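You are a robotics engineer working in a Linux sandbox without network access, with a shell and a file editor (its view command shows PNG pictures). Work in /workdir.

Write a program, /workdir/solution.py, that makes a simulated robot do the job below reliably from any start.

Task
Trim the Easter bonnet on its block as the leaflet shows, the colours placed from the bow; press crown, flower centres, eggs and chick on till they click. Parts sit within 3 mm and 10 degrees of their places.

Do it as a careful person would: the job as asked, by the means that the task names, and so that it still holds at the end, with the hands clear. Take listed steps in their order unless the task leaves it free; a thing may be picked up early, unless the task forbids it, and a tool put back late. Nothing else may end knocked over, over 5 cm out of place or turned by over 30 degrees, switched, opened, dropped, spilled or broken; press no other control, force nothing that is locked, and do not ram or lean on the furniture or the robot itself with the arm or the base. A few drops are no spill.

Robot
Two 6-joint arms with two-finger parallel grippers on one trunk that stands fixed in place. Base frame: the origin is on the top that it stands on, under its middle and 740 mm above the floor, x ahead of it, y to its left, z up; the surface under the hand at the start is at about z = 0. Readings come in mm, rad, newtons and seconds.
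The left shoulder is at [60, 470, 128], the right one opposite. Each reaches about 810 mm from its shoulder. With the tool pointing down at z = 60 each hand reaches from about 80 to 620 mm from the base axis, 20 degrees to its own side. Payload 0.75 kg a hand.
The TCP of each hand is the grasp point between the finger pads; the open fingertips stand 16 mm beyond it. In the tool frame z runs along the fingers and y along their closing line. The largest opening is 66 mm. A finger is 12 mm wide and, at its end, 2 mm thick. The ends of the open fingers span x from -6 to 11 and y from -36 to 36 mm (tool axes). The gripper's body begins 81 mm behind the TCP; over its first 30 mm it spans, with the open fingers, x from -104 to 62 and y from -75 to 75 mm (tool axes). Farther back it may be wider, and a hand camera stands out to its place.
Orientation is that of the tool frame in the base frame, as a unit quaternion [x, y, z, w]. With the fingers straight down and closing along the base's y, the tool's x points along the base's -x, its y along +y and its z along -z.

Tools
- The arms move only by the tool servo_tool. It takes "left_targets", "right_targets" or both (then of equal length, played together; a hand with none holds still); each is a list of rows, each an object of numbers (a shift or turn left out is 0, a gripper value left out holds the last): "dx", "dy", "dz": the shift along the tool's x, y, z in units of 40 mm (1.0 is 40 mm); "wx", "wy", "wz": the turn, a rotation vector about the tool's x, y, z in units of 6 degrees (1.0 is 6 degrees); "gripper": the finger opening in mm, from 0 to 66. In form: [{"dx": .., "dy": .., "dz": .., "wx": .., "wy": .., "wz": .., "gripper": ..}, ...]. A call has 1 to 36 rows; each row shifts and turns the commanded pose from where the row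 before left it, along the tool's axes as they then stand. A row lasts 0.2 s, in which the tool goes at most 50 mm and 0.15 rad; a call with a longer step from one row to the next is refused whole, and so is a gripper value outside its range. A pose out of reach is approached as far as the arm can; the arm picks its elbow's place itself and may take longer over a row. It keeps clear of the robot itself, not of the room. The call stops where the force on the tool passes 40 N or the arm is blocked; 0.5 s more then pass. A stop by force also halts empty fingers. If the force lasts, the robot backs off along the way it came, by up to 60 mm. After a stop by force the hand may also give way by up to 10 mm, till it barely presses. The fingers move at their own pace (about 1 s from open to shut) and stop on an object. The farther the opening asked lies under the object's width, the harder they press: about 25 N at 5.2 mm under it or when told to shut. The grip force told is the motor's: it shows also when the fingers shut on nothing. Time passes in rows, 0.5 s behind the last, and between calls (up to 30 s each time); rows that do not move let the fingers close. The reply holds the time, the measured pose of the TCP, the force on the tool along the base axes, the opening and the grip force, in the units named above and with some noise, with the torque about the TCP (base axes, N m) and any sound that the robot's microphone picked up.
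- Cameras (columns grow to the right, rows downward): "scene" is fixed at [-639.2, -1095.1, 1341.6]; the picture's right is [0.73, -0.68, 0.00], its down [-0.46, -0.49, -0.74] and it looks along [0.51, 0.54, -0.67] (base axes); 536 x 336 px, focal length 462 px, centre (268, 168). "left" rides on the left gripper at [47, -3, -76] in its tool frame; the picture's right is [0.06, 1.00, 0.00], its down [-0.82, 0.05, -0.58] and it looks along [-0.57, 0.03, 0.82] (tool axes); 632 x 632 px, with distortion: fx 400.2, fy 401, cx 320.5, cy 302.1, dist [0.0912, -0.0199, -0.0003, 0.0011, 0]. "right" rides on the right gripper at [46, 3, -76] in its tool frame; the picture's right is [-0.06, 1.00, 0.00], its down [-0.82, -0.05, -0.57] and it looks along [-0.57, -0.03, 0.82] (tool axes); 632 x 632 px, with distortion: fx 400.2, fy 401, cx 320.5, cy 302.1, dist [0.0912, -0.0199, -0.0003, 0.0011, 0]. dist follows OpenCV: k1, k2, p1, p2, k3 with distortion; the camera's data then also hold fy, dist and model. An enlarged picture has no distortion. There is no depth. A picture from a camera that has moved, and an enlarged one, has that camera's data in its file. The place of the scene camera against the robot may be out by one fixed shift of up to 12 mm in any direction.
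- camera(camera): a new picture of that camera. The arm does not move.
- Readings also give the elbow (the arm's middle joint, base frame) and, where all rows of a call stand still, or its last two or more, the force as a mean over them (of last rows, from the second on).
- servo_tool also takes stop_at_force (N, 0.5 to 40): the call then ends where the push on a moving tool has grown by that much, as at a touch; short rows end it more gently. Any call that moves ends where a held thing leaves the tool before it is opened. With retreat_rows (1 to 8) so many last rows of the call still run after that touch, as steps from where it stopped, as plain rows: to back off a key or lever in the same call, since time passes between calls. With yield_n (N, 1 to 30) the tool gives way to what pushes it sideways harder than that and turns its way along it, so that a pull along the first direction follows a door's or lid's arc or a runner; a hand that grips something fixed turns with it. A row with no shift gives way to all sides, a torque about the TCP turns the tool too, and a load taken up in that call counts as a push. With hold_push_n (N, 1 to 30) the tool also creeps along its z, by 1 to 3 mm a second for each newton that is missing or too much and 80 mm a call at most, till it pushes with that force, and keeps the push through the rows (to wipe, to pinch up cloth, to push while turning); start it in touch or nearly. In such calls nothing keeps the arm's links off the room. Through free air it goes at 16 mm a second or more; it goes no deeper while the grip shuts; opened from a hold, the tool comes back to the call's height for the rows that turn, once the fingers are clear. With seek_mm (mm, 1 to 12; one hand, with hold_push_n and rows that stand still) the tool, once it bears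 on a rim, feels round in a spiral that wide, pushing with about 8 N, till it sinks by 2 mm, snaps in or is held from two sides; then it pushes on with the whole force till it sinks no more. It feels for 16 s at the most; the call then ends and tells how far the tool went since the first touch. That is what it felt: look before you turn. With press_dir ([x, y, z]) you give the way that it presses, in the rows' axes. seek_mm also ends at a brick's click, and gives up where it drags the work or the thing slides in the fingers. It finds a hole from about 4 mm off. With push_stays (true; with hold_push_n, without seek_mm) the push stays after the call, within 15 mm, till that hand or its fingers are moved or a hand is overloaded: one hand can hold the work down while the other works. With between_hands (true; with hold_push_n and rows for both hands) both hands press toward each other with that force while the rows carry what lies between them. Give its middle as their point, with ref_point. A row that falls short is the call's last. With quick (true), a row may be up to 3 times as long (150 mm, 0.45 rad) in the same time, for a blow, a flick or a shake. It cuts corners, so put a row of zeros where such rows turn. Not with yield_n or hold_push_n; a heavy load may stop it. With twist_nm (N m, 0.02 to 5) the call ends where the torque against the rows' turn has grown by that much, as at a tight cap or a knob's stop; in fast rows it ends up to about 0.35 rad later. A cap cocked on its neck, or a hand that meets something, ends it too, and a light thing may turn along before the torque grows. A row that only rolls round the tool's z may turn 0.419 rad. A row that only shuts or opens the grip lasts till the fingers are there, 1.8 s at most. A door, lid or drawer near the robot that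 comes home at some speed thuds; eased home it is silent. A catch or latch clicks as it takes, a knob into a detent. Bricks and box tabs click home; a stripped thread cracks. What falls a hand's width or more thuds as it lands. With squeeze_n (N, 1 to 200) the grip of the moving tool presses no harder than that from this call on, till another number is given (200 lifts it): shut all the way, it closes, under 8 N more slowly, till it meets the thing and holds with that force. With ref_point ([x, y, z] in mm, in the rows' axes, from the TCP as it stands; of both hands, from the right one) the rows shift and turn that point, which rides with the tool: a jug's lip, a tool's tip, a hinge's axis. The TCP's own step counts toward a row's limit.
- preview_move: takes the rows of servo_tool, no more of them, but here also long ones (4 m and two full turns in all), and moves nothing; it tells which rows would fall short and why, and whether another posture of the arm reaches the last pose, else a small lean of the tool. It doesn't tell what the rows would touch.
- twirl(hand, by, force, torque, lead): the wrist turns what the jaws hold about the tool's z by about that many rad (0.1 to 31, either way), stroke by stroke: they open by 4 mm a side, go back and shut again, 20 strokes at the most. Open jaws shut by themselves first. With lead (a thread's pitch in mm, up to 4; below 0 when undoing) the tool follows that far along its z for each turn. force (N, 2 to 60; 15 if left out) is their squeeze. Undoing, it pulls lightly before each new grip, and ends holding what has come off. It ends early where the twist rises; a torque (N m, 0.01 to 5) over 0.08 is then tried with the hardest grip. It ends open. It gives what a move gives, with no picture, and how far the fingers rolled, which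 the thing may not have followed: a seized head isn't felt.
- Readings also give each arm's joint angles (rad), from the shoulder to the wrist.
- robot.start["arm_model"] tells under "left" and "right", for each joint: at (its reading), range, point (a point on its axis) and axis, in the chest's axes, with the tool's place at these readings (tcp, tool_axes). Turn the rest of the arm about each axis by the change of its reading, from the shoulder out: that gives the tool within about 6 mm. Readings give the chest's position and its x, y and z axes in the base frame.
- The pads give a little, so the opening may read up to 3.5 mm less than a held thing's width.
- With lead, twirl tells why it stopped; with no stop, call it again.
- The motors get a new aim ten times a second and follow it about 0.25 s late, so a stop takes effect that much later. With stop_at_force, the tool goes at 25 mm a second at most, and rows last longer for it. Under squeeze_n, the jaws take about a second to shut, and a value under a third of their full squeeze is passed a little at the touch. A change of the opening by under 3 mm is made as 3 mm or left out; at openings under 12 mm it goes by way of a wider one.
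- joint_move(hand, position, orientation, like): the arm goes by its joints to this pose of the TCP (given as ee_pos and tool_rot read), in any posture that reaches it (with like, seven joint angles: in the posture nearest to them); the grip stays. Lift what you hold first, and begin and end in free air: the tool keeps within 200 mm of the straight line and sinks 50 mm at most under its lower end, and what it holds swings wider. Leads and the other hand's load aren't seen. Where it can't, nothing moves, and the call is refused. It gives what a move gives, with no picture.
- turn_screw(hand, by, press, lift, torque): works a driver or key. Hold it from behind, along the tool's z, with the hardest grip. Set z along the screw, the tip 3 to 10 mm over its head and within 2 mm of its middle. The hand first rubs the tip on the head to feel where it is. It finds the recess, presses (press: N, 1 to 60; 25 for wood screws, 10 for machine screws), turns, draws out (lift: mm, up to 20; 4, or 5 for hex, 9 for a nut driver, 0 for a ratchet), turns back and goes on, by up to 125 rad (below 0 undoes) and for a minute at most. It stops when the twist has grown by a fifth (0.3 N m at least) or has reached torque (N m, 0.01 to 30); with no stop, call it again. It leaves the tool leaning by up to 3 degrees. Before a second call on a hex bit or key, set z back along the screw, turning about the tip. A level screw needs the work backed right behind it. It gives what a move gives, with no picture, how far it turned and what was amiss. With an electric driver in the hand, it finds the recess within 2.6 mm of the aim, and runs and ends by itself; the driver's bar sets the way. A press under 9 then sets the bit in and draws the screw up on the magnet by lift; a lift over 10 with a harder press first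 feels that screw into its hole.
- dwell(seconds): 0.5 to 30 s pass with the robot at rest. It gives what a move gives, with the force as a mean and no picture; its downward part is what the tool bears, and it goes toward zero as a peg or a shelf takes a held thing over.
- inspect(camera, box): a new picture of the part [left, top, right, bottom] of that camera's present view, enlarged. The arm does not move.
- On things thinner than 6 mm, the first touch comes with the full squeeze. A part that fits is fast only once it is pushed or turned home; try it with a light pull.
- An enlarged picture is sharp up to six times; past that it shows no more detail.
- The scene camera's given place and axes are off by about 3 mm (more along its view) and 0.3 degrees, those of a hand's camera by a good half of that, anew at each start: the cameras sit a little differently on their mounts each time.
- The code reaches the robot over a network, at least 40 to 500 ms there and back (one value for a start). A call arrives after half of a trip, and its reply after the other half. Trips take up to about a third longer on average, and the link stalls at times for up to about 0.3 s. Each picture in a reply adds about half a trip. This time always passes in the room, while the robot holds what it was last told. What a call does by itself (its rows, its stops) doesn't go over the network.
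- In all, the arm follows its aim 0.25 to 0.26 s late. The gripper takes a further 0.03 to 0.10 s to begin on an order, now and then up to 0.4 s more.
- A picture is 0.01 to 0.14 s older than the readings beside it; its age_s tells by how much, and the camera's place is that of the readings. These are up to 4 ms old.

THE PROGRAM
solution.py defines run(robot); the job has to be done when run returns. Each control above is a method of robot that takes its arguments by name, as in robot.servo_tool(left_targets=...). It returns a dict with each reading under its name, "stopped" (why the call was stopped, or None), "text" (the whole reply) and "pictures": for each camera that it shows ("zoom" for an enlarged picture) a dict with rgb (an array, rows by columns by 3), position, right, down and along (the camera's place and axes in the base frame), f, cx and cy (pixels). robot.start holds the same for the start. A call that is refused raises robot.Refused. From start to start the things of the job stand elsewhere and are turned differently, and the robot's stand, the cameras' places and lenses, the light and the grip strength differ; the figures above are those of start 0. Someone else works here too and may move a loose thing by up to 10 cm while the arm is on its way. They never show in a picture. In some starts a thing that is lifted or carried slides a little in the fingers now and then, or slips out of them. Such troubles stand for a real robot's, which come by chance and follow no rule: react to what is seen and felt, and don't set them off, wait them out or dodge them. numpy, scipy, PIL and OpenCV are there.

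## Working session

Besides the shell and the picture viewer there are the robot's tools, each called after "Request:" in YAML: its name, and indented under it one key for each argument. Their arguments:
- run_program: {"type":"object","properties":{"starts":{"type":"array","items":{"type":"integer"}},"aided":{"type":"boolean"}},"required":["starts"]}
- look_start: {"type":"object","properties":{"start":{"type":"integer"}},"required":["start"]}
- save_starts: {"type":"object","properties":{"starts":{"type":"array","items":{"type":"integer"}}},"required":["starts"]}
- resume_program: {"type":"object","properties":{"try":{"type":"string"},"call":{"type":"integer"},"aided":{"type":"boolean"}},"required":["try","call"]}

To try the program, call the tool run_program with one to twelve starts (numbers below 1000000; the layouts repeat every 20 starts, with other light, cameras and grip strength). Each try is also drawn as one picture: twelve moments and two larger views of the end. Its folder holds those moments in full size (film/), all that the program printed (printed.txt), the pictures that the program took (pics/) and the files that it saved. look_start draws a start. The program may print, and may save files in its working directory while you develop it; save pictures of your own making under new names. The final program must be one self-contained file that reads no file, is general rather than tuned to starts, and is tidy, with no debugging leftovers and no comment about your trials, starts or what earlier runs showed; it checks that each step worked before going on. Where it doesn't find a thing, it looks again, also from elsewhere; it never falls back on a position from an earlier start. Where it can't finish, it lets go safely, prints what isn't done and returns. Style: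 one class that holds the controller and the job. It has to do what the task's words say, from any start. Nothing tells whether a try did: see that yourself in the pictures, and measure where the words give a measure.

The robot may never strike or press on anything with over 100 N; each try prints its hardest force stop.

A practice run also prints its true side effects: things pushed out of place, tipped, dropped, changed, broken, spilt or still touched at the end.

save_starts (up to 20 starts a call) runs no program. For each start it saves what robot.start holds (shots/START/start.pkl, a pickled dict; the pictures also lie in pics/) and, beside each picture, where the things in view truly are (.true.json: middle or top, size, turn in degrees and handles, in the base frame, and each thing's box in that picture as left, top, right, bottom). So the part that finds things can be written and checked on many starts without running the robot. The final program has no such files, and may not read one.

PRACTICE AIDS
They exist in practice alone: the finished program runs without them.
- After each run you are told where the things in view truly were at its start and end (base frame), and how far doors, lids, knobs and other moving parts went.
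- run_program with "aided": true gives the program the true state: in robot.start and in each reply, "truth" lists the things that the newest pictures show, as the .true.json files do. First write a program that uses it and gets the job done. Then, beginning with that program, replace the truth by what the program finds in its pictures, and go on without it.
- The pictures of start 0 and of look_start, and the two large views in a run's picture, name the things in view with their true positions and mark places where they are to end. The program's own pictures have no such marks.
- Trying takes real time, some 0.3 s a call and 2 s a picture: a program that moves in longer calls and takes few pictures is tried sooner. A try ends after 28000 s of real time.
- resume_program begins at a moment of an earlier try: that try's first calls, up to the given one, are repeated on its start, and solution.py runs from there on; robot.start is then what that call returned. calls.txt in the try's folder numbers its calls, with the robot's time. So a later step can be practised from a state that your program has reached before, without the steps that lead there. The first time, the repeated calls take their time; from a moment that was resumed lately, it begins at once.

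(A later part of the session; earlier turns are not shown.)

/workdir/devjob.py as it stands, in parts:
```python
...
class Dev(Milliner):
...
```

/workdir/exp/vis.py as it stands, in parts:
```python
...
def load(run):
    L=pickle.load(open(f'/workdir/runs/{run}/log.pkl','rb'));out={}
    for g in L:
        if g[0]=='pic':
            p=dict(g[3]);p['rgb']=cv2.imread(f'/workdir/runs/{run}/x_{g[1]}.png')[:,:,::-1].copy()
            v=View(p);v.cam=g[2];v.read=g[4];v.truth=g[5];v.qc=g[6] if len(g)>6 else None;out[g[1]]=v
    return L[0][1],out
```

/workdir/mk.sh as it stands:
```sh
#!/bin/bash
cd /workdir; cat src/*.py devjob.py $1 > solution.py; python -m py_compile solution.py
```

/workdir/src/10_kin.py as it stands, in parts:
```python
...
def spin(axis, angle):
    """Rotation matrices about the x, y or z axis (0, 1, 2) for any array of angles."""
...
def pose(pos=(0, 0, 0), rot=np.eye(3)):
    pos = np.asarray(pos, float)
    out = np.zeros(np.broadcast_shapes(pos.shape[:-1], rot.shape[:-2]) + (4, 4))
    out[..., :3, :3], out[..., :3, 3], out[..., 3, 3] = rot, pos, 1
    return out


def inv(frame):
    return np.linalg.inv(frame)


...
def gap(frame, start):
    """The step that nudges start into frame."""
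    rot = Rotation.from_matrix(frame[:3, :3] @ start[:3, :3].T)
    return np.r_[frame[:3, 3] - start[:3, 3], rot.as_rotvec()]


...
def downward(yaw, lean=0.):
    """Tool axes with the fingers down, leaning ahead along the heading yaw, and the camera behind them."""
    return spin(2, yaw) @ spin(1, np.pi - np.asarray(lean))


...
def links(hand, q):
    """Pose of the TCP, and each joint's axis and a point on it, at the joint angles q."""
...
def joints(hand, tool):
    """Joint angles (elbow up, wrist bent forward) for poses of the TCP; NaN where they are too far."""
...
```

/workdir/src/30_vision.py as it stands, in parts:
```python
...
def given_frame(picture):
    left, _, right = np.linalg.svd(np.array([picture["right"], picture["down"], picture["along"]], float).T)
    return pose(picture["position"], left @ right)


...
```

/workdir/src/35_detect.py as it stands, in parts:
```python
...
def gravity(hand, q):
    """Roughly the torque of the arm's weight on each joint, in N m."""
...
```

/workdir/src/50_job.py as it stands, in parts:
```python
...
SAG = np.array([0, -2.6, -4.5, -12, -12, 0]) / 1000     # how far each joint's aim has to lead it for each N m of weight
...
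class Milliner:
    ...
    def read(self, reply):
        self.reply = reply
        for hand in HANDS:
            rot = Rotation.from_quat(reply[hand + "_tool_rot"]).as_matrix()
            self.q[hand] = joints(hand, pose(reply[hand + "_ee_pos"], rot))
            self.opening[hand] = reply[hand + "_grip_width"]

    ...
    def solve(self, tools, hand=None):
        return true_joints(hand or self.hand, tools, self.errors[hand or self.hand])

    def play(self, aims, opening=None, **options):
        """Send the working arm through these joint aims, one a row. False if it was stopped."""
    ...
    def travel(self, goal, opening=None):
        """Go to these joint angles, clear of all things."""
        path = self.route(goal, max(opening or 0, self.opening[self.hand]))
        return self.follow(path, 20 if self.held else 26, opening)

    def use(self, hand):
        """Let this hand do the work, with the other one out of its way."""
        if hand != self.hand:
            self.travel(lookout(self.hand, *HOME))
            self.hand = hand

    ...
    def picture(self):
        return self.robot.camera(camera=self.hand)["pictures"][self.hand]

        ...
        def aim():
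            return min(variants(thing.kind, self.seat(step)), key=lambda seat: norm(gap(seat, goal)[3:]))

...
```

View /workdir/tmp/m.png

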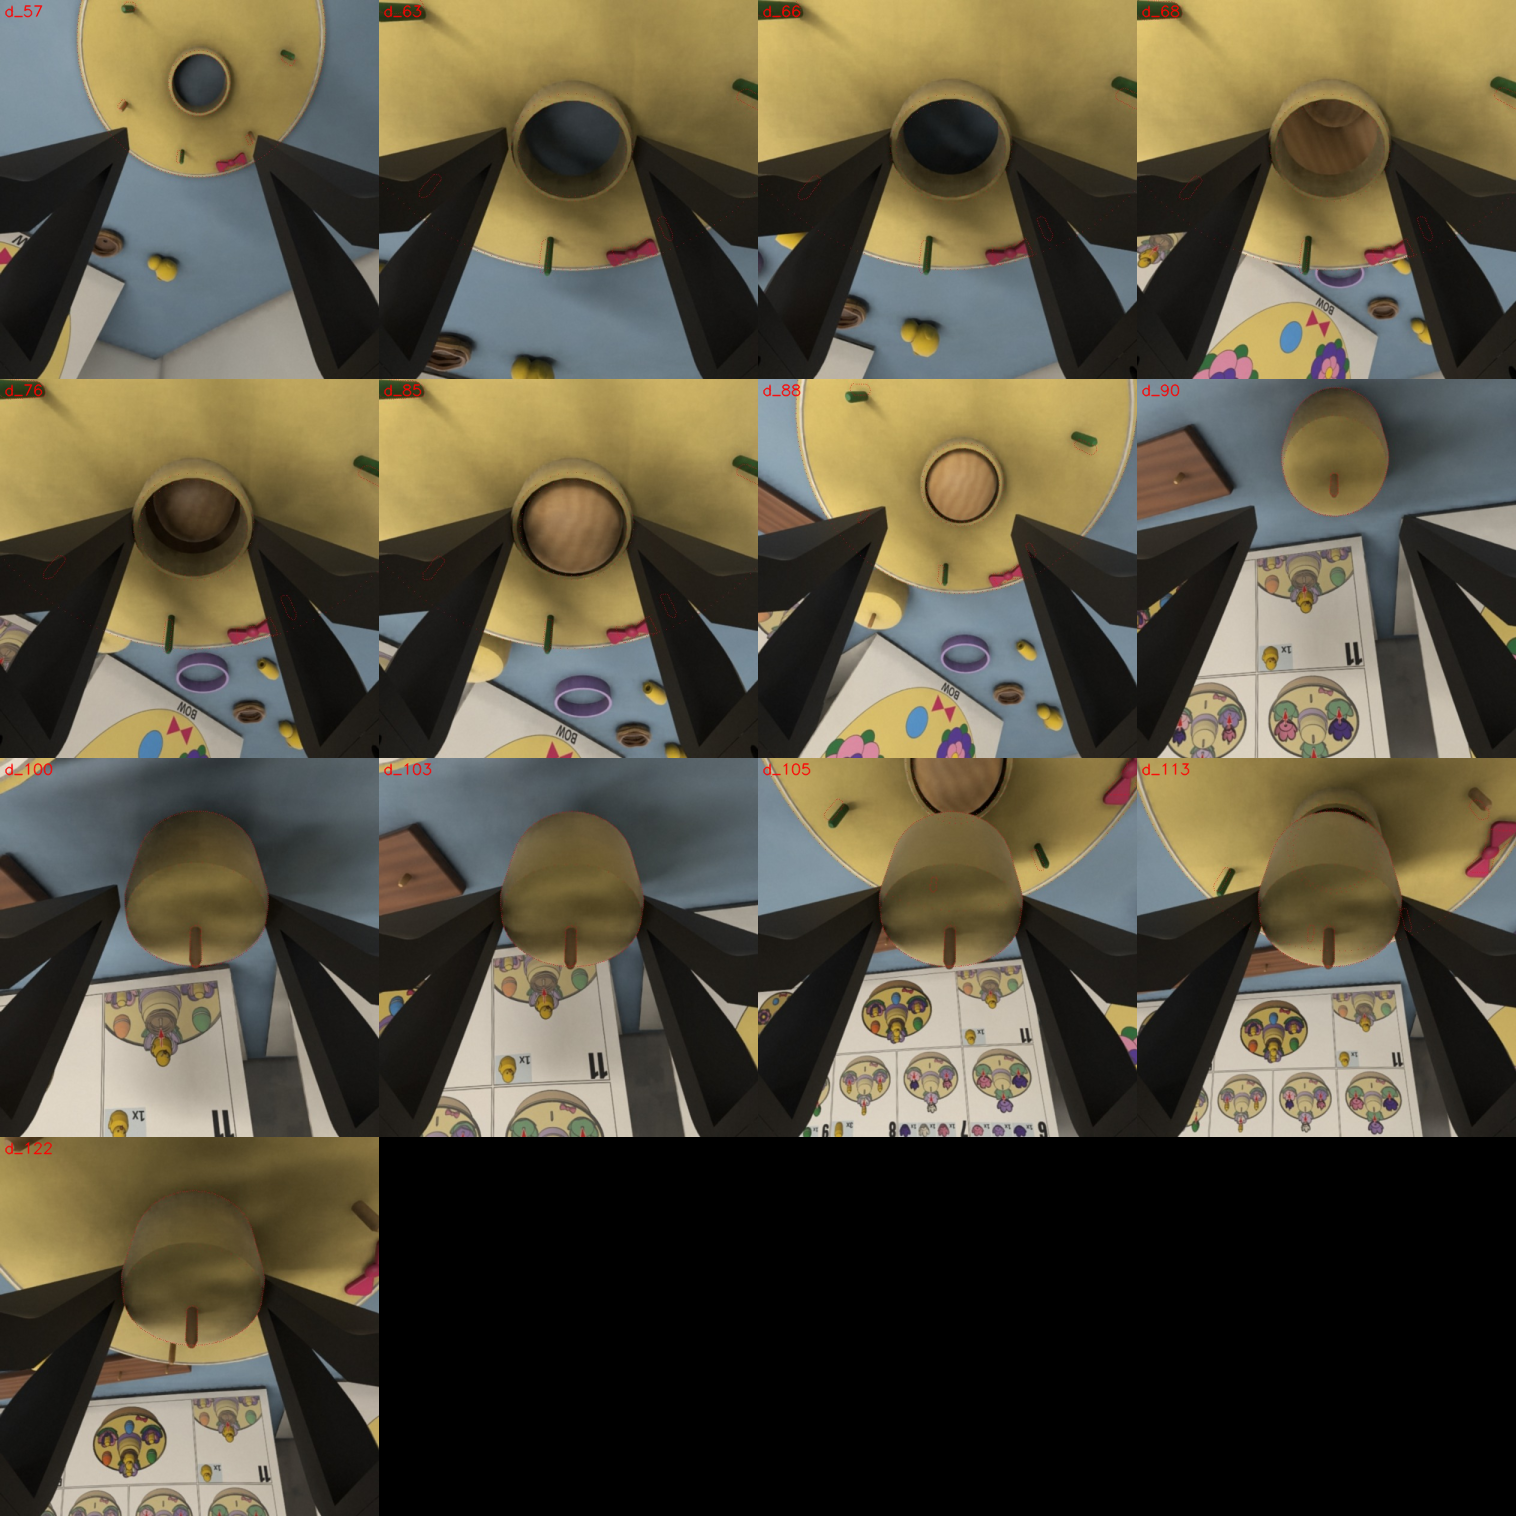

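```bash
cd /workdir; cat > exp/e13.py <<'E'
def run(robot):
    m=Dev(robot,'/workdir/runs/014_start1/ck_54.pkl');m.use('left');h='left'
    T=pose([334,23,130],downward(-1.0));q=m.solve(T);m.travel(q)
    print(m.reply['text']);print([k for k in m.reply])
    L=[]
    def cmd(aim,n=2):
        m.play(np.array([aim]*n));L.append((aim.copy(),m.q[h].copy(),m.reply['time_s'],np.array(m.reply[h+'_force']),np.array(m.reply[h+'_ft_torque'])))
    base=q+SAG*gravity(h,q)
    for d in [0,*range(2,21,2),*range(18,-21,-2),*range(-18,1,2)]:
        cmd(base+d/1000);print(d,(m.q[h]-q)*1000)
    for d in [14,14,14,0,0,-14,-14,-14,0,0,12,0,13,0,14,0,-11,0,-12,0]:
        cmd(base+d/1000,1);print(d,(m.q[h]-q)*1000,m.reply['time_s'])
    pickle.dump((q,L),open('log.pkl','wb'))
E
./mk.sh exp/e13.py
```

```text
(no output)
```

Request:
resume_program:
  try: "014_start1"
  call: 54
  aided: true

```text
start 1: the program ran to its end; ended at 191 s after 63 calls; force stops 0; side effects: none; picture: runs/016_start1/film.png
truly, at the start (base frame, mm): wooden hat block middle [333.0, 22.0, 34.0], turned -109.0 degrees; bonnet brim middle [273.0, 273.0, 13.0], turned 158.0 degrees; lilac hatband middle [484.0, 201.0, 7.0], turned 101.0 degrees; yarn nest middle [496.0, 314.0, 7.0], turned 171.0 degrees; felt leaf ring middle [232.0, -133.0, 6.0], turned -94.0 degrees; large pink flower middle [404.0, -320.0, 9.0], turned -6.0 degrees; small purple flower middle [444.0, -392.0, 9.0], turned 35.0 degrees; felt leaf ring middle [215.0, -341.0, 6.0], turned -99.0 degrees; large lilac flower middle [292.0, -342.0, 9.0], turned 165.0 degrees; small white flower middle [154.0, -62.0, 9.0], turned -121.0 degrees; felt leaf ring middle [141.0, -223.0, 6.0], turned 149.0 degrees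; large purple flower middle [307.0, -158.0, 9.0], turned -5.0 degrees; small pink flower middle [283.0, -244.0, 9.0], turned -179.0 degrees; bonnet crown middle [480.0, 63.0, 26.0], turned -98.0 degrees; felt chick middle [480.0, 393.0, 12.0], turned 7.0 degrees; flower centre middle [419.0, 244.0, 8.0], turned -168.0 degrees
truly, at the end (base frame, mm): wooden hat block middle [333.0, 22.0, 34.0], turned -109.0 degrees; bonnet brim middle [273.0, 273.0, 13.0], turned 158.0 degrees; lilac hatband middle [484.0, 201.0, 7.0], turned 101.0 degrees; yarn nest middle [496.0, 314.0, 7.0], turned 171.0 degrees; felt leaf ring middle [232.0, -133.0, 6.0], turned -94.0 degrees; large pink flower middle [404.0, -320.0, 9.0], turned -6.0 degrees; small purple flower middle [444.0, -392.0, 9.0], turned 35.0 degrees; felt leaf ring middle [215.0, -341.0, 6.0], turned -99.0 degrees; large lilac flower middle [292.0, -342.0, 9.0], turned 165.0 degrees; small white flower middle [154.0, -62.0, 9.0], turned -121.0 degrees; felt leaf ring middle [141.0, -223.0, 6.0], turned 149.0 degrees; large purple flower middle [307.0, -158.0, 9.0], turned -5.0 degrees; small pink flower middle [283.0, -244.0, 9.0], turned -179.0 degrees; bonnet crown middle [480.0, 63.0, 26.0], turned -98.0 degrees; felt chick middle [480.0, 393.0, 12.0], turned 7.0 degrees; flower centre middle [419.0, 244.0, 8.0], turned -168.0 degrees
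5.64 15.   22.38 15.75]
20 [12.92 12.48 -4.83 17.54 27.42 17.27]
18 [14.25 12.12 -3.19 14.87 26.98 18.65]
16 [13.43 15.62 -8.07 16.79 20.36 16.05]
14 [13.46 12.81 -4.81 16.77 19.9  13.35]
12 [13.28 13.89 -7.02 17.6  23.73 13.16]
10 [ 13.22  14.01 -11.26  12.3   25.06  13.2 ]
8 [ 13.42  14.56 -16.25   9.78  21.4   13.45]
6 [ 10.13  13.96 -14.53   9.05  13.09  10.19]
4 [  8.04  15.04 -23.75   9.06  21.22   8.06]
2 [  5.27  13.23 -22.56  10.15  15.59   5.28]
0 [  4.91  12.5  -21.48   4.2    5.21   3.34]
-2 [  2.41  13.07 -28.82   3.3   13.72   0.77]
-4 [  2.12  13.85 -30.72  -2.78   9.27   0.59]
-6 [ -0.46  14.39 -38.01  -2.71  15.97  -2.09]
-8 [ -3.12   9.57 -31.82  -4.7   -2.49  -2.83]
-10 [ -4.25  10.93 -35.69  -5.79   6.22  -4.05]
-12 [ -8.65  11.29 -37.51  -4.44   1.34 -10.16]
-14 [-10.01   6.84 -33.7  -11.18  -6.41 -11.35]
-16 [-10.23   4.18 -37.43 -14.45  -6.43 -11.59]
-18 [-13.91   2.97 -38.48 -14.02  -8.74 -15.27]
-20 [-16.09   2.87 -39.9  -15.63  -8.27 -17.46]
-18 [-16.72   0.99 -43.28 -15.58  -3.02 -18.25]
-16 [-16.87  -0.76 -35.66 -14.36 -15.1  -18.16]
-14 [-17.02   0.66 -38.5  -14.81  -4.76 -18.46]
-12 [-16.87  -1.93 -33.98 -14.82  -6.68 -18.26]
-10 [-16.9   -0.43 -35.24  -8.85  -1.24 -18.43]
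-8 [-15.93  -0.73 -31.39  -8.94  -4.72 -15.65]
-6 [-11.43  -0.84 -30.85 -10.54   5.58 -12.98]
-4 [-10.9   -1.   -30.65  -3.44   5.    -9.77]
-2 [ -8.81  -2.35 -28.31  -3.53   4.04  -7.66]
0 [ -4.    -0.34 -22.12  -0.57   6.79  -2.85]
14 [  7.55   4.34 -10.02  12.72  15.6    7.52] 176.7
14 [  7.23   6.09 -10.09  15.3   17.57   7.16] 177.5
14 [ 7.33  5.7  -8.75 15.3  16.62  7.26] 178.2
0 [  5.33   9.49 -33.05   1.73  11.69   5.42] 179.2
0 [  4.91   9.39 -32.88   1.75  11.62   4.99] 179.9
-14 [-11.36   5.08 -29.35  -9.39  -8.01 -10.94] 180.7
-14 [-11.72   5.67 -31.38  -9.38  -6.57 -11.33] 181.4
-14 [-11.95   4.77 -31.15  -9.36  -5.92 -11.58] 182.2
0 [ -6.76   4.23 -19.69  -1.24  -2.95  -6.48] 182.9
0 [ -5.27   6.69 -24.18   1.08   7.25  -5.12] 183.7
12 [  7.84   7.62 -21.05   5.66  19.58   7.89] 184.4
0 [  5.07   9.04 -24.06   2.42  10.32   5.21] 185.2
13 [  6.47  10.83 -21.38   8.13  24.82   6.49] 185.9
0 [  7.76   9.88 -19.9    0.49   8.86   6.23] 186.7
14 [ 7.17 11.03 -8.4  11.65 13.53  7.17] 187.5
0 [  4.76  12.5  -24.88   3.14  14.85   2.13] 188.3
-11 [ -7.69   9.93 -27.24  -8.39  -0.51  -7.3 ] 189.0
0 [ -7.13  12.6  -33.17  -0.61   9.31  -8.71] 189.8
-12 [ -7.7   10.48 -33.86  -7.42   3.8   -7.43] 190.5
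0 [ -8.57  12.12 -39.09   0.98  21.15  -8.55] 191.3
```

```bash
cd /workdir; head -c 2500 runs/016_start1/printed.txt
```

```text
[54 0s r] route 3 3
[55 131s l] route 462 462
time_s: 136.5
left_ee_pos: [330.6, 17.4, 138.6]
left_tool_rot: [0.503, 0.864, -0.012, 0.009]
left_force: [-6.1, 9.4, -2.5]
left_ft_torque: [-0.07, 0.05, 0.0]
left_grip_width: 66.1
left_finger_force: 0.0
left_joint angles: [1.026, 0.616, 0.0, 0.955, 0.014, 1.543, -0.03]
left_elbow: [174.9, 280.0, 338.1]
right_ee_pos: [356.3, -418.1, 301.7]
right_tool_rot: [-0.087, 0.996, 0.002, 0.003]
right_force: [-0.9, -0.5, -0.2]
right_ft_torque: [0.05, 0.0, 0.03]
right_grip_width: 66.1
right_finger_force: 0.1
right_joint angles: [0.171, -0.173, 0.0, 1.515, 0.003, 1.792, -0.003]
right_elbow: [67.0, -469.0, 433.9]
left joints allow a turn about the tool's z of: [2.967, -2.967]
chest position: [0.0, 0.0, 127.9]
chest axes: [[1.0, 0.0, 0.0], [0.0, 1.0, 0.0], [0.0, 0.0, 1.0]]
['stopped', 'text', 'time_s', 'left_ee_pos', 'left_tool_rot', 'left_force', 'left_ft_torque', 'left_grip_width', 'left_finger_force', 'left_joint angles', 'left_elbow', 'right_ee_pos', 'right_tool_rot', 'right_force', 'right_ft_torque', 'right_grip_width', 'right_finger_force', 'right_joint angles', 'right_elbow', "left joints allow a turn about the tool's z of", 'chest position', 'chest axes', 'truth', 'pictures']
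0 [ -3.15  -5.76 -13.13   0.98   8.68  -0.27]
2 [ -2.62  -6.9  -10.4    1.12   2.63   0.3 ]
4 [-1.7  -6.05 -7.21  1.09 -1.4   1.27]
6 [ 0.64 -2.57 -8.5   3.29  9.04  3.52]
8 [  2.44   0.95 -11.73   6.65  15.13   5.24]
10 [ 3.49  0.4  -6.1   6.63 10.06  6.32]
12 [ 4.64  2.47 -5.09  9.07 15.12  7.42]
14 [ 9.28  4.62 -6.52  9.05 14.43 13.79]
16 [10.63  9.03 -7.56 12.39 21.87 15.08]
18 [11.36 10.23 -5.64 15.   22.38 15.75]
20 [12.92 12.48 -4.83 17.54 27.42 17.27]
18 [14.25 12.12 -3.19 14.87 26.98 18.65]
16 [13.43 15.62 -8.07 16.79 20.36 16.05]
14 [13.46 12.81 -4.81 16.77 19.9  13.35]
12 [13.28 13.89 -7.02 17.6  23.73 13.16]
10 [ 13.22  14.01 -11.26  12.3   25.06  13.2 ]
8 [ 13.42  14.56 -16.25   9.78  21.4   13.45]
6 [ 10.13  13.96 -14.53   9.05  13.09  10.19]
4 [  8.04  15.04 -23.75   9.06  21.22   8.06]
2 [  5.27  13.23 -22.56  10.15  15.59   5.28]
0 [  4.91  12.5  -21.48   4.2    5.21   3.34]
-2 [  2.41  13.07 -28.82   3.3   13.72   0.77]
-4 [  2.12  13.85 -30.72  -2.78   9.27   0.59]
-6 [ -0.46  14.39 -38.01  -2.71  15.97  -2.09]
-8 [ -3.12   9.57 -31.82  -4.7   -2.49  -2.83]
-10 [ -4.25  10.93 -35.69  -5.79   6.22  -4.05]
-12 [ -8.65  11.29 -37.51  -4.44   1.34 -10.16]
-14 [-10.01   6.84 -33.7  -11.18  -6.41 -11.35]
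-16 [-10.23   4.18 -37.43 -14.
```

```bash
cd /workdir; cat > tmp/a.py <<'E'
exec(open('/workdir/dev.py').read())
q,L=pickle.load(open('runs/016_start1/log.pkl','rb'))
T0=links('left',q)[0];R=spin(2,q[0])
for aim,m,t,F,M in L[:41:1]:
    a=gap(links('left',aim)[0],T0);b=gap(links('left',m)[0],T0)
    print(a[:3]@R,a[3:]@R*1000,'|',b[:3]@R,b[3:]@R*1000,F@R)
E
python tmp/a.py; cat start0/pics/000_left.json; cat tmp/fr3.py | head -40
```

```text
[ 3.23 -0.02 17.19] [ -0.11 -39.98   0.  ] | [ 0.88 -1.47  6.99] [  0.95 -10.21  -3.  ] [-11.05  -0.07  -3.1 ]
[ 2.49  1.43 15.49] [  1.99 -34.    -0.02] | [ 1.53 -1.16  6.79] [  1.11 -14.67  -2.96] [-0.02 -0.22  0.1 ]
[ 1.74  2.89 13.79] [  4.07 -28.01  -0.06] | [ 1.7  -0.68  5.39] [  1.11 -14.67  -2.96] [2.75 0.67 3.1 ]
[ 0.97  4.34 12.09] [  6.12 -22.02  -0.09] | [-0.09  0.99  3.89] [ 3.36 -2.07 -3.03] [-5.27 -0.77  0.3 ]
[ 0.2   5.79 10.41] [  8.15 -16.02  -0.13] | [-0.62  2.61  2.99] [ 6.72  4.32 -3.04] [-4.61  0.12  0.  ]
[-0.58  7.23  8.73] [ 10.16 -10.01  -0.17] | [-0.76  3.16  1.59] [ 6.72  4.32 -3.04] [-2.49 -0.82  1.7 ]
[-1.37  8.67  7.06] [12.14 -3.99 -0.22] | [-1.97  4.25  0.19] [ 9.12 12.45 -3.08] [-4.5  -1.24 -0.1 ]
[-2.18 10.11  5.39] [14.09  2.03 -0.28] | [-1.54  6.68 -0.51] [ 9.14 12.45 -4.81] [ 2.31 -0.24  3.4 ]
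[-2.99 11.55  3.74] [16.03  8.06 -0.33] | [-2.82  8.04 -2.51] [12.34 23.29 -4.85] [-2.61 -0.05 -0.9 ]
[-3.81 12.98  2.09] [17.94 14.1  -0.39] | [-3.33  8.94 -3.71] [14.9  26.96 -4.85] [-2.75 -0.67  1.3 ]
[-4.64 14.41  0.44] [19.82 20.15 -0.46] | [-4.52 10.25 -5.11] [17.3  35.1  -4.89] [-2.08 -0.72  0.2 ]
[-3.81 12.98  2.09] [17.94 14.1  -0.39] | [-4.78 10.4  -5.41] [14.59 35.9  -4.92] [-1.22 -0.66  0.4 ]
[-2.99 11.55  3.74] [16.03  8.06 -0.33] | [-2.44 10.39 -5.81] [16.64 27.93 -3.12] [4.89 0.53 2.6 ]
[-2.18 10.11  5.39] [14.09  2.03 -0.28] | [-3.03 10.39 -5.31] [16.62 27.95 -0.38] [-1.92 -0.47  0.2 ]
[-1.37  8.67  7.06] [12.14 -3.99 -0.22] | [-3.34 10.46 -5.21] [17.42 30.66 -0.39] [-5.8 -0.1 -2.3]
[-0.58  7.23  8.73] [ 10.16 -10.01  -0.17] | [-2.71  9.38 -4.01] [12.15 27.79 -0.42] [-8.56 -0.41 -2.6 ]
[ 0.2   5.79 10.41] [  8.15 -16.02  -0.13] | [-0.94  9.01 -2.81] [ 9.74 19.66 -0.39] [-0.64  1.44 -0.7 ]
[ 0.97  4.34 12.09] [  6.12 -22.02  -0.09] | [ 0.38  7.15 -3.01] [ 9.1  12.47 -0.34] [ 1.82  0.3  -0.3 ]
[ 1.74  2.89 13.79] [  4.07 -28.01  -0.06] | [ 0.65  6.05 -0.81] [ 9.1  12.47 -0.34] [-7.8   0.65 -3.7 ]
[ 2.49  1.43 15.49] [  1.99 -34.    -0.02] | [ 1.53  4.81 -0.21] [10.21  6.25 -0.29] [-5.84  0.98 -4.1 ]
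[ 3.23 -0.02 17.19] [ -0.11 -39.98   0.  ] | [ 3.39  3.44 -0.11] [ 4.27 -3.8   1.45] [4.81 0.59 0.4 ]
[ 3.97 -1.48 18.91] [ -2.24 -45.95   0.02] | [3.18 1.93 1.79] [ 3.32 -2.04  1.43] [-4.73  0.3  -2.2 ]
[ 4.69 -2.95 20.63] [ -4.39 -51.91   0.04] | [4.46 0.57 1.99] [-2.76 -7.62  1.42] [ 5.68  0.29 -1.  ]
[ 5.4  -4.41 22.35] [ -6.56 -57.86   0.06] | [ 4.57 -0.79  3.89] [-2.76 -7.62  1.42] [-4.16  0.66 -3.5 ]
[ 6.11 -5.88 24.09] [ -8.76 -63.8    0.07] | [ 6.97 -2.6   4.69] [ -4.83 -24.69  -0.21] [11.48  0.39  1.5 ]
[ 6.8  -7.35 25.83] [-10.99 -69.74   0.07] | [ 6.01 -3.42  5.09] [ -5.94 -18.47  -0.27] [-0.8   1.19 -3.2 ]
[ 7.48 -8.82 27.58] [-13.23 -75.66   0.07] | [ 7.31 -5.5   5.49] [ -4.85 -24.7    1.52] [ 3.59  1.09 -1.6 ]
[  8.16 -10.3   29.33] [-15.5  -81.58   0.07] | [ 8.04 -7.58  6.79] [-11.72 -32.99   1.51] [ 1.33  0.83 -3.2 ]
[  8.82 -11.78  31.1 ] [-17.8  -87.49   0.06] | [ 8.74 -8.36  9.39] [-15.08 -39.37   1.53] [ 7.39  0.42 -1.  ]
[  9.47 -13.26  32.87] [-20.12 -93.39   0.05] | [  9.34 -10.25  10.39] [-14.92 -43.83   1.56] [ 6.56 -0.95  0.1 ]
[ 10.11 -14.74  34.64] [-22.46 -99.28   0.04] | [  9.49 -11.74  10.89] [-16.68 -44.79   1.55] [ 2.82  0.98 -2.1 ]
[  9.47 -13.26  32.87] [-20.12 -93.39   0.05] | [  9.06 -12.07  12.89] [-16.68 -44.79   1.55] [ 1.96  0.33 -1.9 ]
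[  8.82 -11.78  31.1 ] [-17.8  -87.49   0.06] | [  9.97 -11.92  11.59] [-15.57 -51.01   1.6 ] [13.65  0.12  2.3 ]
[  8.16 -10.3   29.33] [-15.5  -81.58   0.07] | [  8.47 -12.06  11.59] [-15.88 -42.08   1.54] [8.65 0.94 0.4 ]
[ 7.48 -8.82 27.58] [-13.23 -75.66   0.07] | [  7.94 -11.97  11.59] [-15.88 -42.08   1.54] [ 5.78 -0.12  1.  ]
[ 6.8  -7.35 25.83] [-10.99 -69.74   0.07] | [  7.14 -10.78  11.09] [ -9.81 -36.5    1.55] [10.06 -1.56  2.5 ]
[ 6.11 -5.88 24.09] [ -8.76 -63.8    0.07] | [  7.1  -10.29  10.09] [ -9.78 -36.49  -0.18] [ 9.41 -0.7   1.3 ]
[ 5.4  -4.41 22.35] [ -6.56 -57.86   0.06] | [ 4.98 -8.18  9.89] [-11.08 -25.81   1.47] [ 0.92 -0.21 -0.5 ]
[ 4.69 -2.95 20.63] [ -4.39 -51.91   0.04] | [ 5.08 -6.48  9.89] [ -3.88 -26.49  -1.2 ] [ 6.17 -0.25  2.1 ]
[ 3.97 -1.48 18.91] [ -2.24 -45.95   0.02] | [ 4.81 -5.38  9.89] [ -3.88 -26.49  -1.2 ] [-0.38 -0.82  1.6 ]
[ 3.23 -0.02 17.19] [ -0.11 -39.98   0.  ] | [ 3.1  -2.23  6.89] [ -0.67 -15.64  -1.24] [-1.38 -0.92  0.7 ]
{"position": [349.5, 466.5, 278.2], "right": [-0.0593, 0.9982, 0.0018], "down": [0.8276, 0.0481, 0.5592], "along": [0.5582, 0.0346, -0.829], "f": 400.2, "cx": 320.5, "cy": 302.1, "fy": 401.0, "dist": [0.0912, -0.0199, -0.0003, 0.0011, 0], "model": "radial", "age_s": 0.036}exec(open('/workdir/tmp/fr.py').read().split('for s in range')[0])
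L=pickle.load(open(f'runs/{sys.argv[1]}/log.pkl','rb'));h='right';tags=[]
for g in L:
    if g[0]=='go' and g[2] and g[2] not in tags: tags.append(g[2])
for t in tags:
    G=[g for g in L if g[0]=='go' and g[2]==t][1:];E=np.array([g[5]-g[3][-1] for g in G])*1e3
    P=np.array([gap(links(h,g[5])[0],links(h,g[3][-1])[0]) for g in G])*[1,1,1,1e3,1e3,1e3]
    print(t,'mean',E.mean(0),'sd',E.std(0),'cart',P.mean(0),P.std(0),'dt',np.round(np.median(np.diff([g[6] for g in G])),2))
```

```bash
cd /workdir; cat > exp/e13.py <<'E'
def run(robot):
    m=Dev(robot,'/workdir/runs/014_start1/ck_54.pkl');m.use('left');h='left'
    T=pose([334,23,130],downward(-1.0));q=m.solve(T);m.travel(q)
    def cmd(aim,n=2):
        m.play(np.array([aim]*n));p=m.picture();qp=joints(h,given_frame(p)@inv(m.given_mounts[h]))
        print(d,(m.q[h]-q)*1000,(np.array(m.reply[h+'_joint angles'])[[0,1,3,4,5,6]]*[-1,1,1,-1,1,-1]-q)*1000,(qp-q)*1000,m.reply[h+'_force'])
    base=q+SAG*gravity(h,q)
    for d in [-14,*range(0,21,2),20,20,20,*range(18,-5,-2)]:
        cmd(base+d/1000)
E
./mk.sh exp/e13.py
```

```text
(no output)
```

Request:
resume_program:
  try: "014_start1"
  call: 54

```text
start 1: the program ran to its end; ended at 165 s after 56 calls; force stops 0; side effects: none; picture: runs/017_start1/film.png
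truly, at the start (base frame, mm): wooden hat block middle [333.0, 22.0, 34.0], turned -109.0 degrees; bonnet brim middle [273.0, 273.0, 13.0], turned 158.0 degrees; lilac hatband middle [484.0, 201.0, 7.0], turned 101.0 degrees; yarn nest middle [496.0, 314.0, 7.0], turned 171.0 degrees; felt leaf ring middle [232.0, -133.0, 6.0], turned -94.0 degrees; large pink flower middle [404.0, -320.0, 9.0], turned -6.0 degrees; small purple flower middle [444.0, -392.0, 9.0], turned 35.0 degrees; felt leaf ring middle [215.0, -341.0, 6.0], turned -99.0 degrees; large lilac flower middle [292.0, -342.0, 9.0], turned 165.0 degrees; small white flower middle [154.0, -62.0, 9.0], turned -121.0 degrees; felt leaf ring middle [141.0, -223.0, 6.0], turned 149.0 degrees; large purple flower middle [307.0, -158.0, 9.0], turned -5.0 degrees; small pink flower middle [283.0, -244.0, 9.0], turned -179.0 degrees; bonnet crown middle [480.0, 63.0, 26.0], turned -98.0 degrees; felt chick middle [480.0, 393.0, 12.0], turned 7.0 degrees; flower centre middle [419.0, 244.0, 8.0], turned -168.0 degrees
truly, at the end (base frame, mm): wooden hat block middle [333.0, 22.0, 34.0], turned -109.0 degrees; bonnet brim middle [273.0, 273.0, 13.0], turned 158.0 degrees; lilac hatband middle [484.0, 201.0, 7.0], turned 101.0 degrees; yarn nest middle [496.0, 314.0, 7.0], turned 171.0 degrees; felt leaf ring middle [232.0, -133.0, 6.0], turned -94.0 degrees; large pink flower middle [404.0, -320.0, 9.0], turned -6.0 degrees; small purple flower middle [444.0, -392.0, 9.0], turned 35.0 degrees; felt leaf ring middle [215.0, -341.0, 6.0], turned -99.0 degrees; large lilac flower middle [292.0, -342.0, 9.0], turned 165.0 degrees; small white flower middle [154.0, -62.0, 9.0], turned -121.0 degrees; felt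 leaf ring middle [141.0, -223.0, 6.0], turned 149.0 degrees; large purple flower middle [307.0, -158.0, 9.0], turned -5.0 degrees; small pink flower middle [283.0, -244.0, 9.0], turned -179.0 degrees; bonnet crown middle [480.0, 63.0, 26.0], turned -98.0 degrees; felt chick middle [480.0, 393.0, 12.0], turned 7.0 degrees; flower centre middle [419.0, 244.0, 8.0], turned -168.0 degrees
4 13.42 18.7  10.19] [10.75  7.97 -5.8  13.29 14.85 10.2 ] [1.0, -3.9, 2.2]
18 [10.81  9.28 -6.65 15.91 22.58 10.73] [11.92  8.15 -5.34 15.42 22.7  10.19] [10.29  7.47 -2.4  15.57 17.41  9.38] [-0.3, -0.6, 2.3]
20 [13.63 11.59 -4.66 17.6  23.68 11.78] [12.92 12.15 -5.34 18.42 24.7  14.19] [12.84 10.74 -2.61 18.08 19.77 12.24] [-0.1, -1.9, 2.4]
20 [13.73 11.23 -3.02 17.6  22.41 11.88] [12.92 12.15 -3.34 18.42 24.7  14.19] [13.09 11.05 -2.37 18.16 19.95 12.37] [0.4, -0.8, 2.7]
20 [12.9  11.87 -3.8  19.36 23.48 11.01] [12.92 12.15 -3.34 18.42 24.7  14.19] [13.35 11.35 -2.11 18.21 20.1  12.52] [-0.6, -1.7, 1.9]
20 [13.   11.5  -2.48 19.36 22.53 11.1 ] [12.92 12.15 -3.34 18.42 24.7  14.19] [13.42 10.15  0.39 18.6  19.18 12.45] [0.4, -2.0, 1.9]
18 [14.05 16.66 -6.06 18.25 31.66 12.2 ] [12.92 15.15 -3.34 18.42 29.7  14.19] [13.61 13.4   0.89 18.68 24.83 12.38] [-6.4, 8.5, -2.1]
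16 [14.34 16.85 -6.43 17.44 29.12 14.23] [12.92 17.15 -5.34 18.42 29.7  14.19] [13.62 14.18 -0.74 18.73 24.14 12.35] [-4.5, 7.6, -2.5]
14 [14.53 15.24 -3.99 12.13 25.5  14.52] [12.92 17.15 -5.34 13.42 27.7  14.19] [13.58 14.52 -2.48 12.69 22.46 12.55] [-3.5, 6.0, -1.6]
12 [14.77 15.61 -5.   13.07 24.37 14.75] [12.92 17.15 -6.34 15.42 25.7  14.19] [13.33 14.71 -3.19 14.93 20.68 12.25] [-3.1, 6.0, -2.4]
10 [ 14.44  16.   -12.09  13.23  22.14  12.67] [ 12.92  17.15 -12.34  13.42  22.7   14.19] [13.58 14.66 -9.11 14.08 18.28 12.63] [-3.8, 6.3, -2.6]
8 [ 11.79  14.61 -12.01  14.35  12.73  10.  ] [ 11.92  17.15 -15.34  13.42  15.7   12.19] [ 11.51  14.75 -12.26  13.2   10.7   10.39] [4.1, -4.9, 1.5]
6 [ 11.1   16.38 -15.45   8.95  16.06  11.16] [ 11.92  15.15 -15.34   8.42  15.7   10.19] [ 10.4   14.64 -12.88   8.43  12.56   8.95] [-2.6, 5.3, -3.5]
4 [  9.2   13.64 -13.63   8.12  14.28   9.27] [  9.92  15.15 -17.34   8.42  17.7    9.19] [  8.53  14.88 -14.1    7.88  12.59   7.19] [-2.1, 2.3, -2.2]
2 [  8.83  13.69 -14.67   0.13  13.25   6.34] [  7.92  15.15 -17.34   1.42  15.7    7.19] [  7.99  13.67 -14.03   1.38  10.84   6.04] [-1.7, 1.5, -2.8]
0 [  2.52  14.   -16.21   2.05  10.9    2.73] [  2.92  15.15 -19.34   3.42  13.7    2.19] [  1.73  14.06 -16.26   2.47   9.08   0.18] [0.6, 1.5, -2.2]
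-2 [  2.1   14.47 -18.64   1.39   5.67   2.34] [  2.92  15.15 -19.34   1.42   6.7    2.19] [  2.02  13.7  -17.42   0.73   2.98   0.33] [2.1, -1.5, -1.9]
-4 [  0.14  15.62 -27.2   -0.97   4.89  -1.34] [ -1.08  15.15 -26.34  -0.58   3.7    0.19] [ -0.13  13.68 -23.4   -0.61  -0.37  -1.92] [3.4, -3.7, -1.5]
```

```bash
cd /workdir; cut -c1-200 runs/017_start1/printed.txt | head -14
```

```text
[54 0s r] route 3 3
[55 131s l] route 462 462
-14 [ -7.47  -3.15 -28.77 -13.86  -4.92  -7.12] [ -7.08  -1.85 -31.34 -12.58  -2.3   -6.81] [ -8.33  -3.48 -27.8  -13.19  -7.17  -7.9 ] [-0.9, 2.4, -2.5]
0 [ -5.67  -2.99 -22.27  -2.84   1.44  -5.47] [ -6.08  -1.85 -24.34  -2.58   3.7   -4.81] [ -6.35  -3.73 -20.84  -2.54  -1.38  -6.63] [1.8, -4.1, 1.8]
2 [ -3.76   1.65 -18.82   1.66  14.14  -3.65] [ -4.08   1.15 -17.34   1.42  13.7   -1.81] [ -4.12  -0.48 -14.69   0.98   7.13  -3.81] [-5.0, 7.2, -1.5]
4 [ -1.81   1.56 -16.91   2.74   6.12  -1.66] [ -2.08   1.15 -15.34   1.42   4.7    0.19] [ -2.    -0.44 -12.68   1.78   1.16  -1.73] [0.5, -2.5, 1.1]
6 [  1.2    1.6  -11.78   8.74   6.54   1.25] [  0.92   1.15 -10.34  10.42   4.7    2.19] [ 0.71 -0.89 -6.17  9.27  0.54  0.57] [-0.3, 1.1, -0.1]
8 [  2.14   1.33 -10.38  10.33  10.83   2.16] [  2.92   1.15 -10.34   8.42  10.7    3.19] [ 2.2   0.48 -8.44  8.61  6.84  2.22] [-2.4, 3.3, 0.1]
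10 [  5.07   1.67 -10.3    7.58  11.24   5.14] [  4.92   1.15 -10.34   8.42  11.7    5.19] [ 3.74  0.78 -7.99  8.65  8.15  3.98] [-0.8, 0.3, 1.3]
12 [  5.52   5.72 -10.77  11.78  16.74   5.51] [  5.92   5.15 -10.34  11.42  17.7    7.19] [ 5.2   4.21 -7.77 10.77 12.6   5.06] [-1.3, 1.4, 1.3]
14 [  6.75   7.91 -10.28  13.29  23.93   6.71] [  5.92   8.15 -10.34  13.42  22.7    7.19] [ 6.84  5.45 -6.17 13.24 19.15  6.47] [-3.0, 4.2, -0.4]
16 [11.11  7.27 -4.48 12.48 16.08  9.36] [11.92  8.15 -6.34 13.42 18.7  10.19] [10.75  7.97 -5.8  13.29 14.85 10.2 ] [1.0, -3.9, 2.2]
18 [10.81  9.28 -6.65 15.91 22.58 10.73] [11.92  8.15 -5.34 15.42 22.7  10.19] [10.29  7.47 -2.4  15.57 17.41  9.38] [-0.3, -0.6, 2.3]
20 [13.63 11.59 -4.66 17.6  23.68 11.78] [12.92 12.15 -5.34 18.42 24.7  14.19] [12.84 10.74 -2.61 18.08 19.77 12.24] [-0.1, -1.9, 2.4]
```

```bash
cd /workdir; cat > tmp/a.py <<'E'
exec(open('/workdir/dev.py').read())
for k in (1,2,5,7):
    L=pickle.load(open(f'runs/010_start{k}/log.pkl','rb'))
    G=[g for g in L if g[0]=='go' and g[2].startswith('s')]
    print(k)
    for g in G[35:50]:
        R=spin(2,g[5][0]);d=gap(links('left',g[5])[0],links('left',g[-1])[0])
        print(g[2],(g[-1]-g[4])*1000,(g[5]-g[-1])*1000,d[:3]@R)
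E
python tmp/a.py | head -70; cat exp/e3.py | tail -25
```

```text
1
s01 [ -0.19 -12.79 -44.78 -12.89  45.14  -0.15] [-0.17  9.83  1.04 14.77  2.17  0.35] [-0.41  2.86 -5.2 ]
s01 [  0.17  -7.36  44.88 -14.77 -50.56  -0.35] [-0.13  9.48 -8.43 14.67  5.69 -3.02] [ 0.81  2.86 -2.2 ]
s01 [  2.25  -1.36  -5.16 -14.67  -0.23   5.14] [-2.67  0.9   1.56 13.98 -0.12 -7.09] [-0.3   1.45 -0.9 ]
s01 [  2.19  -6.91   5.16 -13.98  -0.59   6.6 ] [-1.82  6.68 -4.11 13.38  1.64 -1.8 ] [ 0.65  1.76 -2.1 ]
s01 [  0.18  -8.79  10.97 -13.38  -6.39   0.17] [-0.76  9.62 -4.32 14.08  3.32  0.73] [ 0.39  2.43 -3.5 ]
s11 [  0.76 -12.09 -41.6  -14.08  45.07  -0.73] [-0.34  9.72 -1.43 14.11  6.7  -5.36] [-0.8   2.65 -4.4 ]
s11 [  0.34  -7.25  47.35 -14.11 -55.09   5.36] [ 0.23  6.72 -9.51 13.37  7.01 -2.55] [ 0.76  2.78 -0.5 ]
s11 [  1.89   1.4   -4.07 -13.37  -1.55   4.67] [-1.65 10.81 -5.02 15.38  5.36 -4.54] [ 0.13  2.24 -3.9 ]
s11 [  1.16 -16.82  11.73 -15.38  -6.07   4.06] [ -0.76  17.19 -11.63  15.48  11.91  -3.62] [ 0.34  2.71 -5.1 ]
s11 [ -0.87 -19.3   18.5  -15.48 -16.66   1.98] [-0.91 14.4  -6.31 12.89  4.35  1.87] [ 0.66  2.12 -5.3 ]
s21 [  0.91 -16.87 -39.6  -12.89  44.04  -1.87] [-0.52 12.44 -3.67 14.74  4.31 -4.36] [ 0.2   2.68 -5.1 ]
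s21 [  0.52  -9.97  49.58 -14.74 -52.7    4.36] [ 0.03  5.9   3.3  14.82  3.83  2.66] [-1.43  2.97 -3.9 ]
s21 [  2.09   2.22 -16.88 -14.82   1.63  -0.54] [-2.13  9.87 -4.43 12.25  8.95 -6.41] [-0.72  1.37 -3.6 ]
s21 [  1.65 -15.87  11.15 -12.25  -9.66   5.92] [-1.5  14.24 -3.73 12.86  1.97 -5.9 ] [ 0.57  1.81 -6.  ]
s21 [ -0.14 -16.35  10.6  -12.86  -6.72   4.26] [-0.39 12.54 -2.84 15.38  1.47 -3.42] [ 0.45  2.87 -5.4 ]
2
s01 [  2.56  10.65 -50.77   8.34  46.96   1.26] [  2.3  -11.99  10.93  -1.31  -1.45   3.13] [-2.28  0.89  2.7 ]
s01 [ -2.3   14.46  34.99   1.31 -46.94  -3.13] [  1.65 -13.4   -0.98  -5.97  -0.06   2.8 ] [ 0.02 -0.36  7.  ]
s01 [  0.47  21.52 -12.6    5.97   5.52  -0.68] [  0.97 -18.17   5.98  -3.95   4.68   1.98] [-2.51 -0.3   7.3 ]
s01 [-1.46 12.16  0.74  3.95 -5.39 -2.46] [  1.39 -10.76  -0.7   -2.16  -1.79   2.32] [0.34 0.27 5.6 ]
s01 [-3.03  8.65  7.57  2.16 -2.97 -3.95] [ 1.86 -8.4   1.02 -5.26 -2.64  2.99] [ 0.19 -0.12  3.9 ]
s11 [ -1.86   5.93 -46.94   5.26  51.03  -2.99] [ 1.22 -5.95  1.91 -4.42  4.75  2.08] [-1.51 -0.27  2.4 ]
s11 [ -1.22   8.42  44.01   4.42 -53.14  -2.08] [ 2.26 -8.09  5.81 -2.51  3.6   4.81] [-2.09  0.63  2.3 ]
s11 [ -0.14  16.21 -19.4    2.51   1.87  -2.69] [-0.3  -5.14 -7.72 -5.24  2.82 -2.03] [ 1.02 -1.19  4.9 ]
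s11 [-0.19 -0.87 14.43  5.24 -3.53  1.54] [ 0.27 -6.16  4.94 -0.13 -5.11  3.89] [-0.14  0.11  1.6 ]
s11 [-1.91  4.04  1.92  0.13  0.36 -5.53] [-0.04 -4.54  8.93 -5.03 -1.76  3.91] [-1.66 -1.02 -0.4 ]
s21 [  0.04   2.07 -54.85   5.03  50.15  -3.91] [-0.01 -1.53  5.24 -2.4   3.92  0.83] [-1.9  -0.49 -0.8 ]
s21 [  0.01   4.01  40.67   2.4  -52.31  -0.83] [-0.64 -5.97 12.29 -2.52 -5.03 -4.05] [-1.77 -0.82 -0.7 ]
s21 [  2.77  14.09 -25.88   2.52  10.49   6.18] [  1.81 -11.33   4.31  -4.7   -4.89   5.69] [-0.11 -0.03  4.4 ]
s21 [-2.3   5.32  2.41  4.7   4.19 -6.18] [-0.82 -4.    2.   -1.91  1.4   2.91] [-0.77 -0.79  1.4 ]
s21 [-0.82  1.89  4.86  1.91 -6.15 -4.54] [-0.61 -4.01 10.37 -1.22 -2.55 -4.11] [-1.82 -0.55 -1.1 ]
5
s01 [  3.3   -1.69 -42.58  -9.46  47.57   0.27] [-2.84 -3.65  7.75  3.21 -0.98 -2.09] [-1.49 -0.78 -0.5 ]
s01 [  2.84   6.12  38.17  -3.21 -47.41   2.09] [-1.89 -5.62 -5.3   0.5   2.68  1.69] [ 0.54 -0.85  4.4 ]
s01 [ 4.01 13.74 -8.29 -0.5   2.78  0.43] [-3.36 -9.14  2.27  1.2   3.05  0.19] [-1.23 -1.45  3.9 ]
s01 [ 2.88  3.13  4.45 -1.2  -3.76 -0.67] [-1.78 -1.93 -4.11  5.63  1.52 -4.08] [0.56 0.23 2.2 ]
s01 [ 0.14 -0.18 10.97 -5.63 -6.28  2.45] [-0.59 -0.54  0.24  5.03 -2.31 -0.1 ] [0.4  0.71 0.2 ]
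s11 [  0.59  -1.93 -46.16  -5.03  50.71   0.1 ] [-0.33 -5.48  5.47  3.11 -3.2   0.42] [-0.63  0.45  1.1 ]
s11 [  0.33   7.96  40.45  -3.11 -45.19  -0.42] [-0.65 -2.7  -0.51  0.    3.21  0.16] [-0.56 -0.32  1.5 ]
s11 [  2.77  10.81 -13.07  -0.     2.26   1.96] [-1.61 -7.12  4.58  3.82  3.74 -1.01] [-1.83 -0.04  2.2 ]
s11 [ 1.12  1.11  2.14 -3.82 -4.45  0.52] [-1.74  0.12 -2.53  3.82  3.61 -1.15] [-0.17 -0.11  0.7 ]
s11 [ 0.11 -2.23  9.4  -3.82 -8.37 -0.49] [-0.    1.4  -2.34  0.61 -0.97 -3.63] [0.72 0.12 0.  ]
s21 [  0.    -3.88 -43.57  -0.61  49.36   3.63] [-0.54  1.24 -4.07  2.51  1.52 -2.56] [0.56 0.23 0.6 ]
s21 [  0.54   1.23  49.98  -2.51 -49.91   2.56] [-0.81 -2.68  5.15  1.3   0.05 -2.89] [-1.17 -0.14 -0.2 ]
s21 [  2.93  10.8  -18.73  -1.3    5.42   5.01] [-1.18 -2.61  0.37  0.6   0.34 -0.4 ] [-0.18 -0.47  1.2 ]
s21 [ 0.69 -3.4   6.35 -0.6  -1.04 -0.08] [-0.77 -2.86  3.12 -0.1  -6.58 -2.76] [ 0.6  -0.41  0.5 ]
s21 [-0.87  0.75  3.75  0.1   1.83  1.12] [-0.94 -1.1   4.54  3.93  4.09  2.42] [-1.83  0.31 -0.8 ]
7
s01 [  2.34 -11.2  -35.02  -8.94  41.3    0.47] [-1.79  8.84 -2.06  8.93 -1.85 -1.15] [ 1.02  0.89 -3.8 ]
s01 [  1.79  -6.37  47.98  -8.93 -46.54   1.15] [-1.81  5.07 -6.12  7.64  3.47 -1.47] [ 0.71  0.62 -0.7 ]
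s01 [ 3.93  3.05 -7.47 -7.64  2.    3.59] [-3.3  -2.12  0.56  5.73  3.37 -1.22] [-0.82 -0.51  0.9 ]
s01 [ 2.81 -3.89  6.16 -5.73 -4.08  0.74] [-2.95  3.46 -5.45  6.33  1.88 -0.92] [ 0.85 -0.22 -0.1 ]
s01 [ 1.32 -5.58 12.31 -6.33 -6.64 -0.72] [-0.69  6.   -5.34  5.12  3.07 -4.59] [ 0.62  0.68 -1.4 ]
s11 [  0.69  -8.47 -40.58  -5.12  45.32   4.59] [ -0.55   6.66 -12.1    6.33   5.36  -4.2 ] [1.57 0.99 0.3 ]
s11 [  0.55  -4.19  58.02  -6.33 -53.75   4.2 ] [-0.63  5.15 -7.59  6.94  0.44 -3.06] [ 1.63  1.07 -0.3 ]
s11 [ 2.75  2.97 -5.99 -6.94  5.02  5.18] [-1.93  2.74 -6.25  5.12  7.24 -5.79] [-0.06  0.05  0.5 ]
s11 [ 1.45 -8.75 12.97 -5.12 -7.94  5.3 ] [-1.75  3.18 -1.29  5.73 -0.08 -1.29] [ 0.34  0.27 -1.2 ]
s11 [ 0.12 -5.29  8.16 -5.73 -4.68 -0.35] [-0.7   4.59 -6.32  7.64  4.15 -3.15] [ 0.61  1.18 -0.4 ]
s21 [  0.7   -7.07 -39.6   -7.64  44.24   3.15] [0.2  1.93 1.15 8.34 3.73 0.88] [-0.93  1.77 -1.3 ]
s21 [ -0.2    0.54  44.76  -8.34 -52.12  -0.88] [-0.57  1.75  1.78  7.04  0.81 -4.61] [-0.53  1.12 -1.4 ]
s21 [  2.69   6.37 -15.36  -7.04   4.66   6.73] [-0.34  0.91 -1.19  5.74  2.07  0.14] [-0.14  0.97 -0.1 ]
s21 [-0.14 -6.92  7.9  -5.74 -2.77 -0.62] [ 0.98  5.41 -1.69  6.44  2.5  -5.79] [-0.07  1.77 -2.2 ]
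s21 [-2.62 -7.53  8.55 -6.44 -7.26  4.16] [-2.16  4.93 -3.89  7.03  3.27 -0.2 ] [ 0.26  0.32 -1.3 ]
def run(robot):
    b=B(robot)
    b.go('right',[480,-70,170],ori(-15,35))
    b.pic('lf_a','right',[200,30,400,230])
    b.go('right',[480,-130,170],ori(-25,35))
    b.pic('lf_bw','right')
    b.pic('lf_b','right',[200,30,400,230])
    b.go('right',[400,-200,200],ori(20,10))
    for name,X,size in [('eggc',[372,-232,10],100)]:
        for k,(yaw,pitch) in enumerate([(20,-17),(70,50),(-20,45)]):
            p=look(b,'right',f'{name}{k}',X,yaw,pitch,150 if k==0 else 190,size)
            zoom(b,'right',f'{name}{k}',p,X,size)
            b.go('right',b.cmd['right'][0]+[0,0,60])
    b.go('right',[350,-250,200],ori(30,10))
    for name,X,size,views in [('chick',[480,393,12],65,[(0,-17),(5,50),(-60,45)]),('nest',[496,314,7],70,[(-15,-17),(-15,40)]),('cen',[419,244,8],50,[(-25,-17),(10,50)]),('band',[484,201,7],90,[(-25,-10),(-25,40)]),('crown',[480,63,26],95,[(-40,0),(-20,50)])]:
        for k,(yaw,pitch) in enumerate(views):
            p=look(b,'left',f'{name}{k}',X,yaw,pitch,160 if k==0 else 200,size)
            zoom(b,'left',f'{name}{k}',p,X,size)
            b.go('left',b.cmd['left'][0]+[0,0,60])
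    b.save()
```

```bash
cd /workdir; cat > exp/e13.py <<'E'
def run(robot):
    m=Dev(robot,'/workdir/runs/014_start1/ck_54.pkl');m.use('left');h='left'
    T=pose([334,23,130],downward(-1.0));q=m.solve(T);m.travel(q);T0=links(h,q)[0]
    def cmd(rows,**kw):
        m.read(m.robot.servo_tool(left_targets=rows,**kw));p=m.picture();t=given_frame(p)@inv(m.given_mounts[h]);g=gap(t,T0)
        print(g[:3]@T0[:3,:3],g[3:]@T0[:3,:3]*1000,(joints(h,t)-q)*1000,np.array(m.reply[h+'_force'])@T0[:3,:3],m.reply['time_s'])
    cmd([{}]*5)
    print('tiny')
    for k in range(6): cmd([dict(dz=1e-4*(-1)**k)])
    print('small')
    for k in range(6): cmd([dict(dz=.01*(-1)**k)])
    print('dz 1mm')
    for k in range(16): cmd([dict(dz=.025)])
    print('dy 1mm')
    for k in range(10): cmd([dict(dy=.025)])
    print('dx 1mm')
    for k in range(10): cmd([dict(dx=.025)])
    print('dz 1mm in 5')
    for k in range(8): cmd([dict(dz=.005)]*5)
E
./mk.sh exp/e13.py
```

```text
(no output)
```

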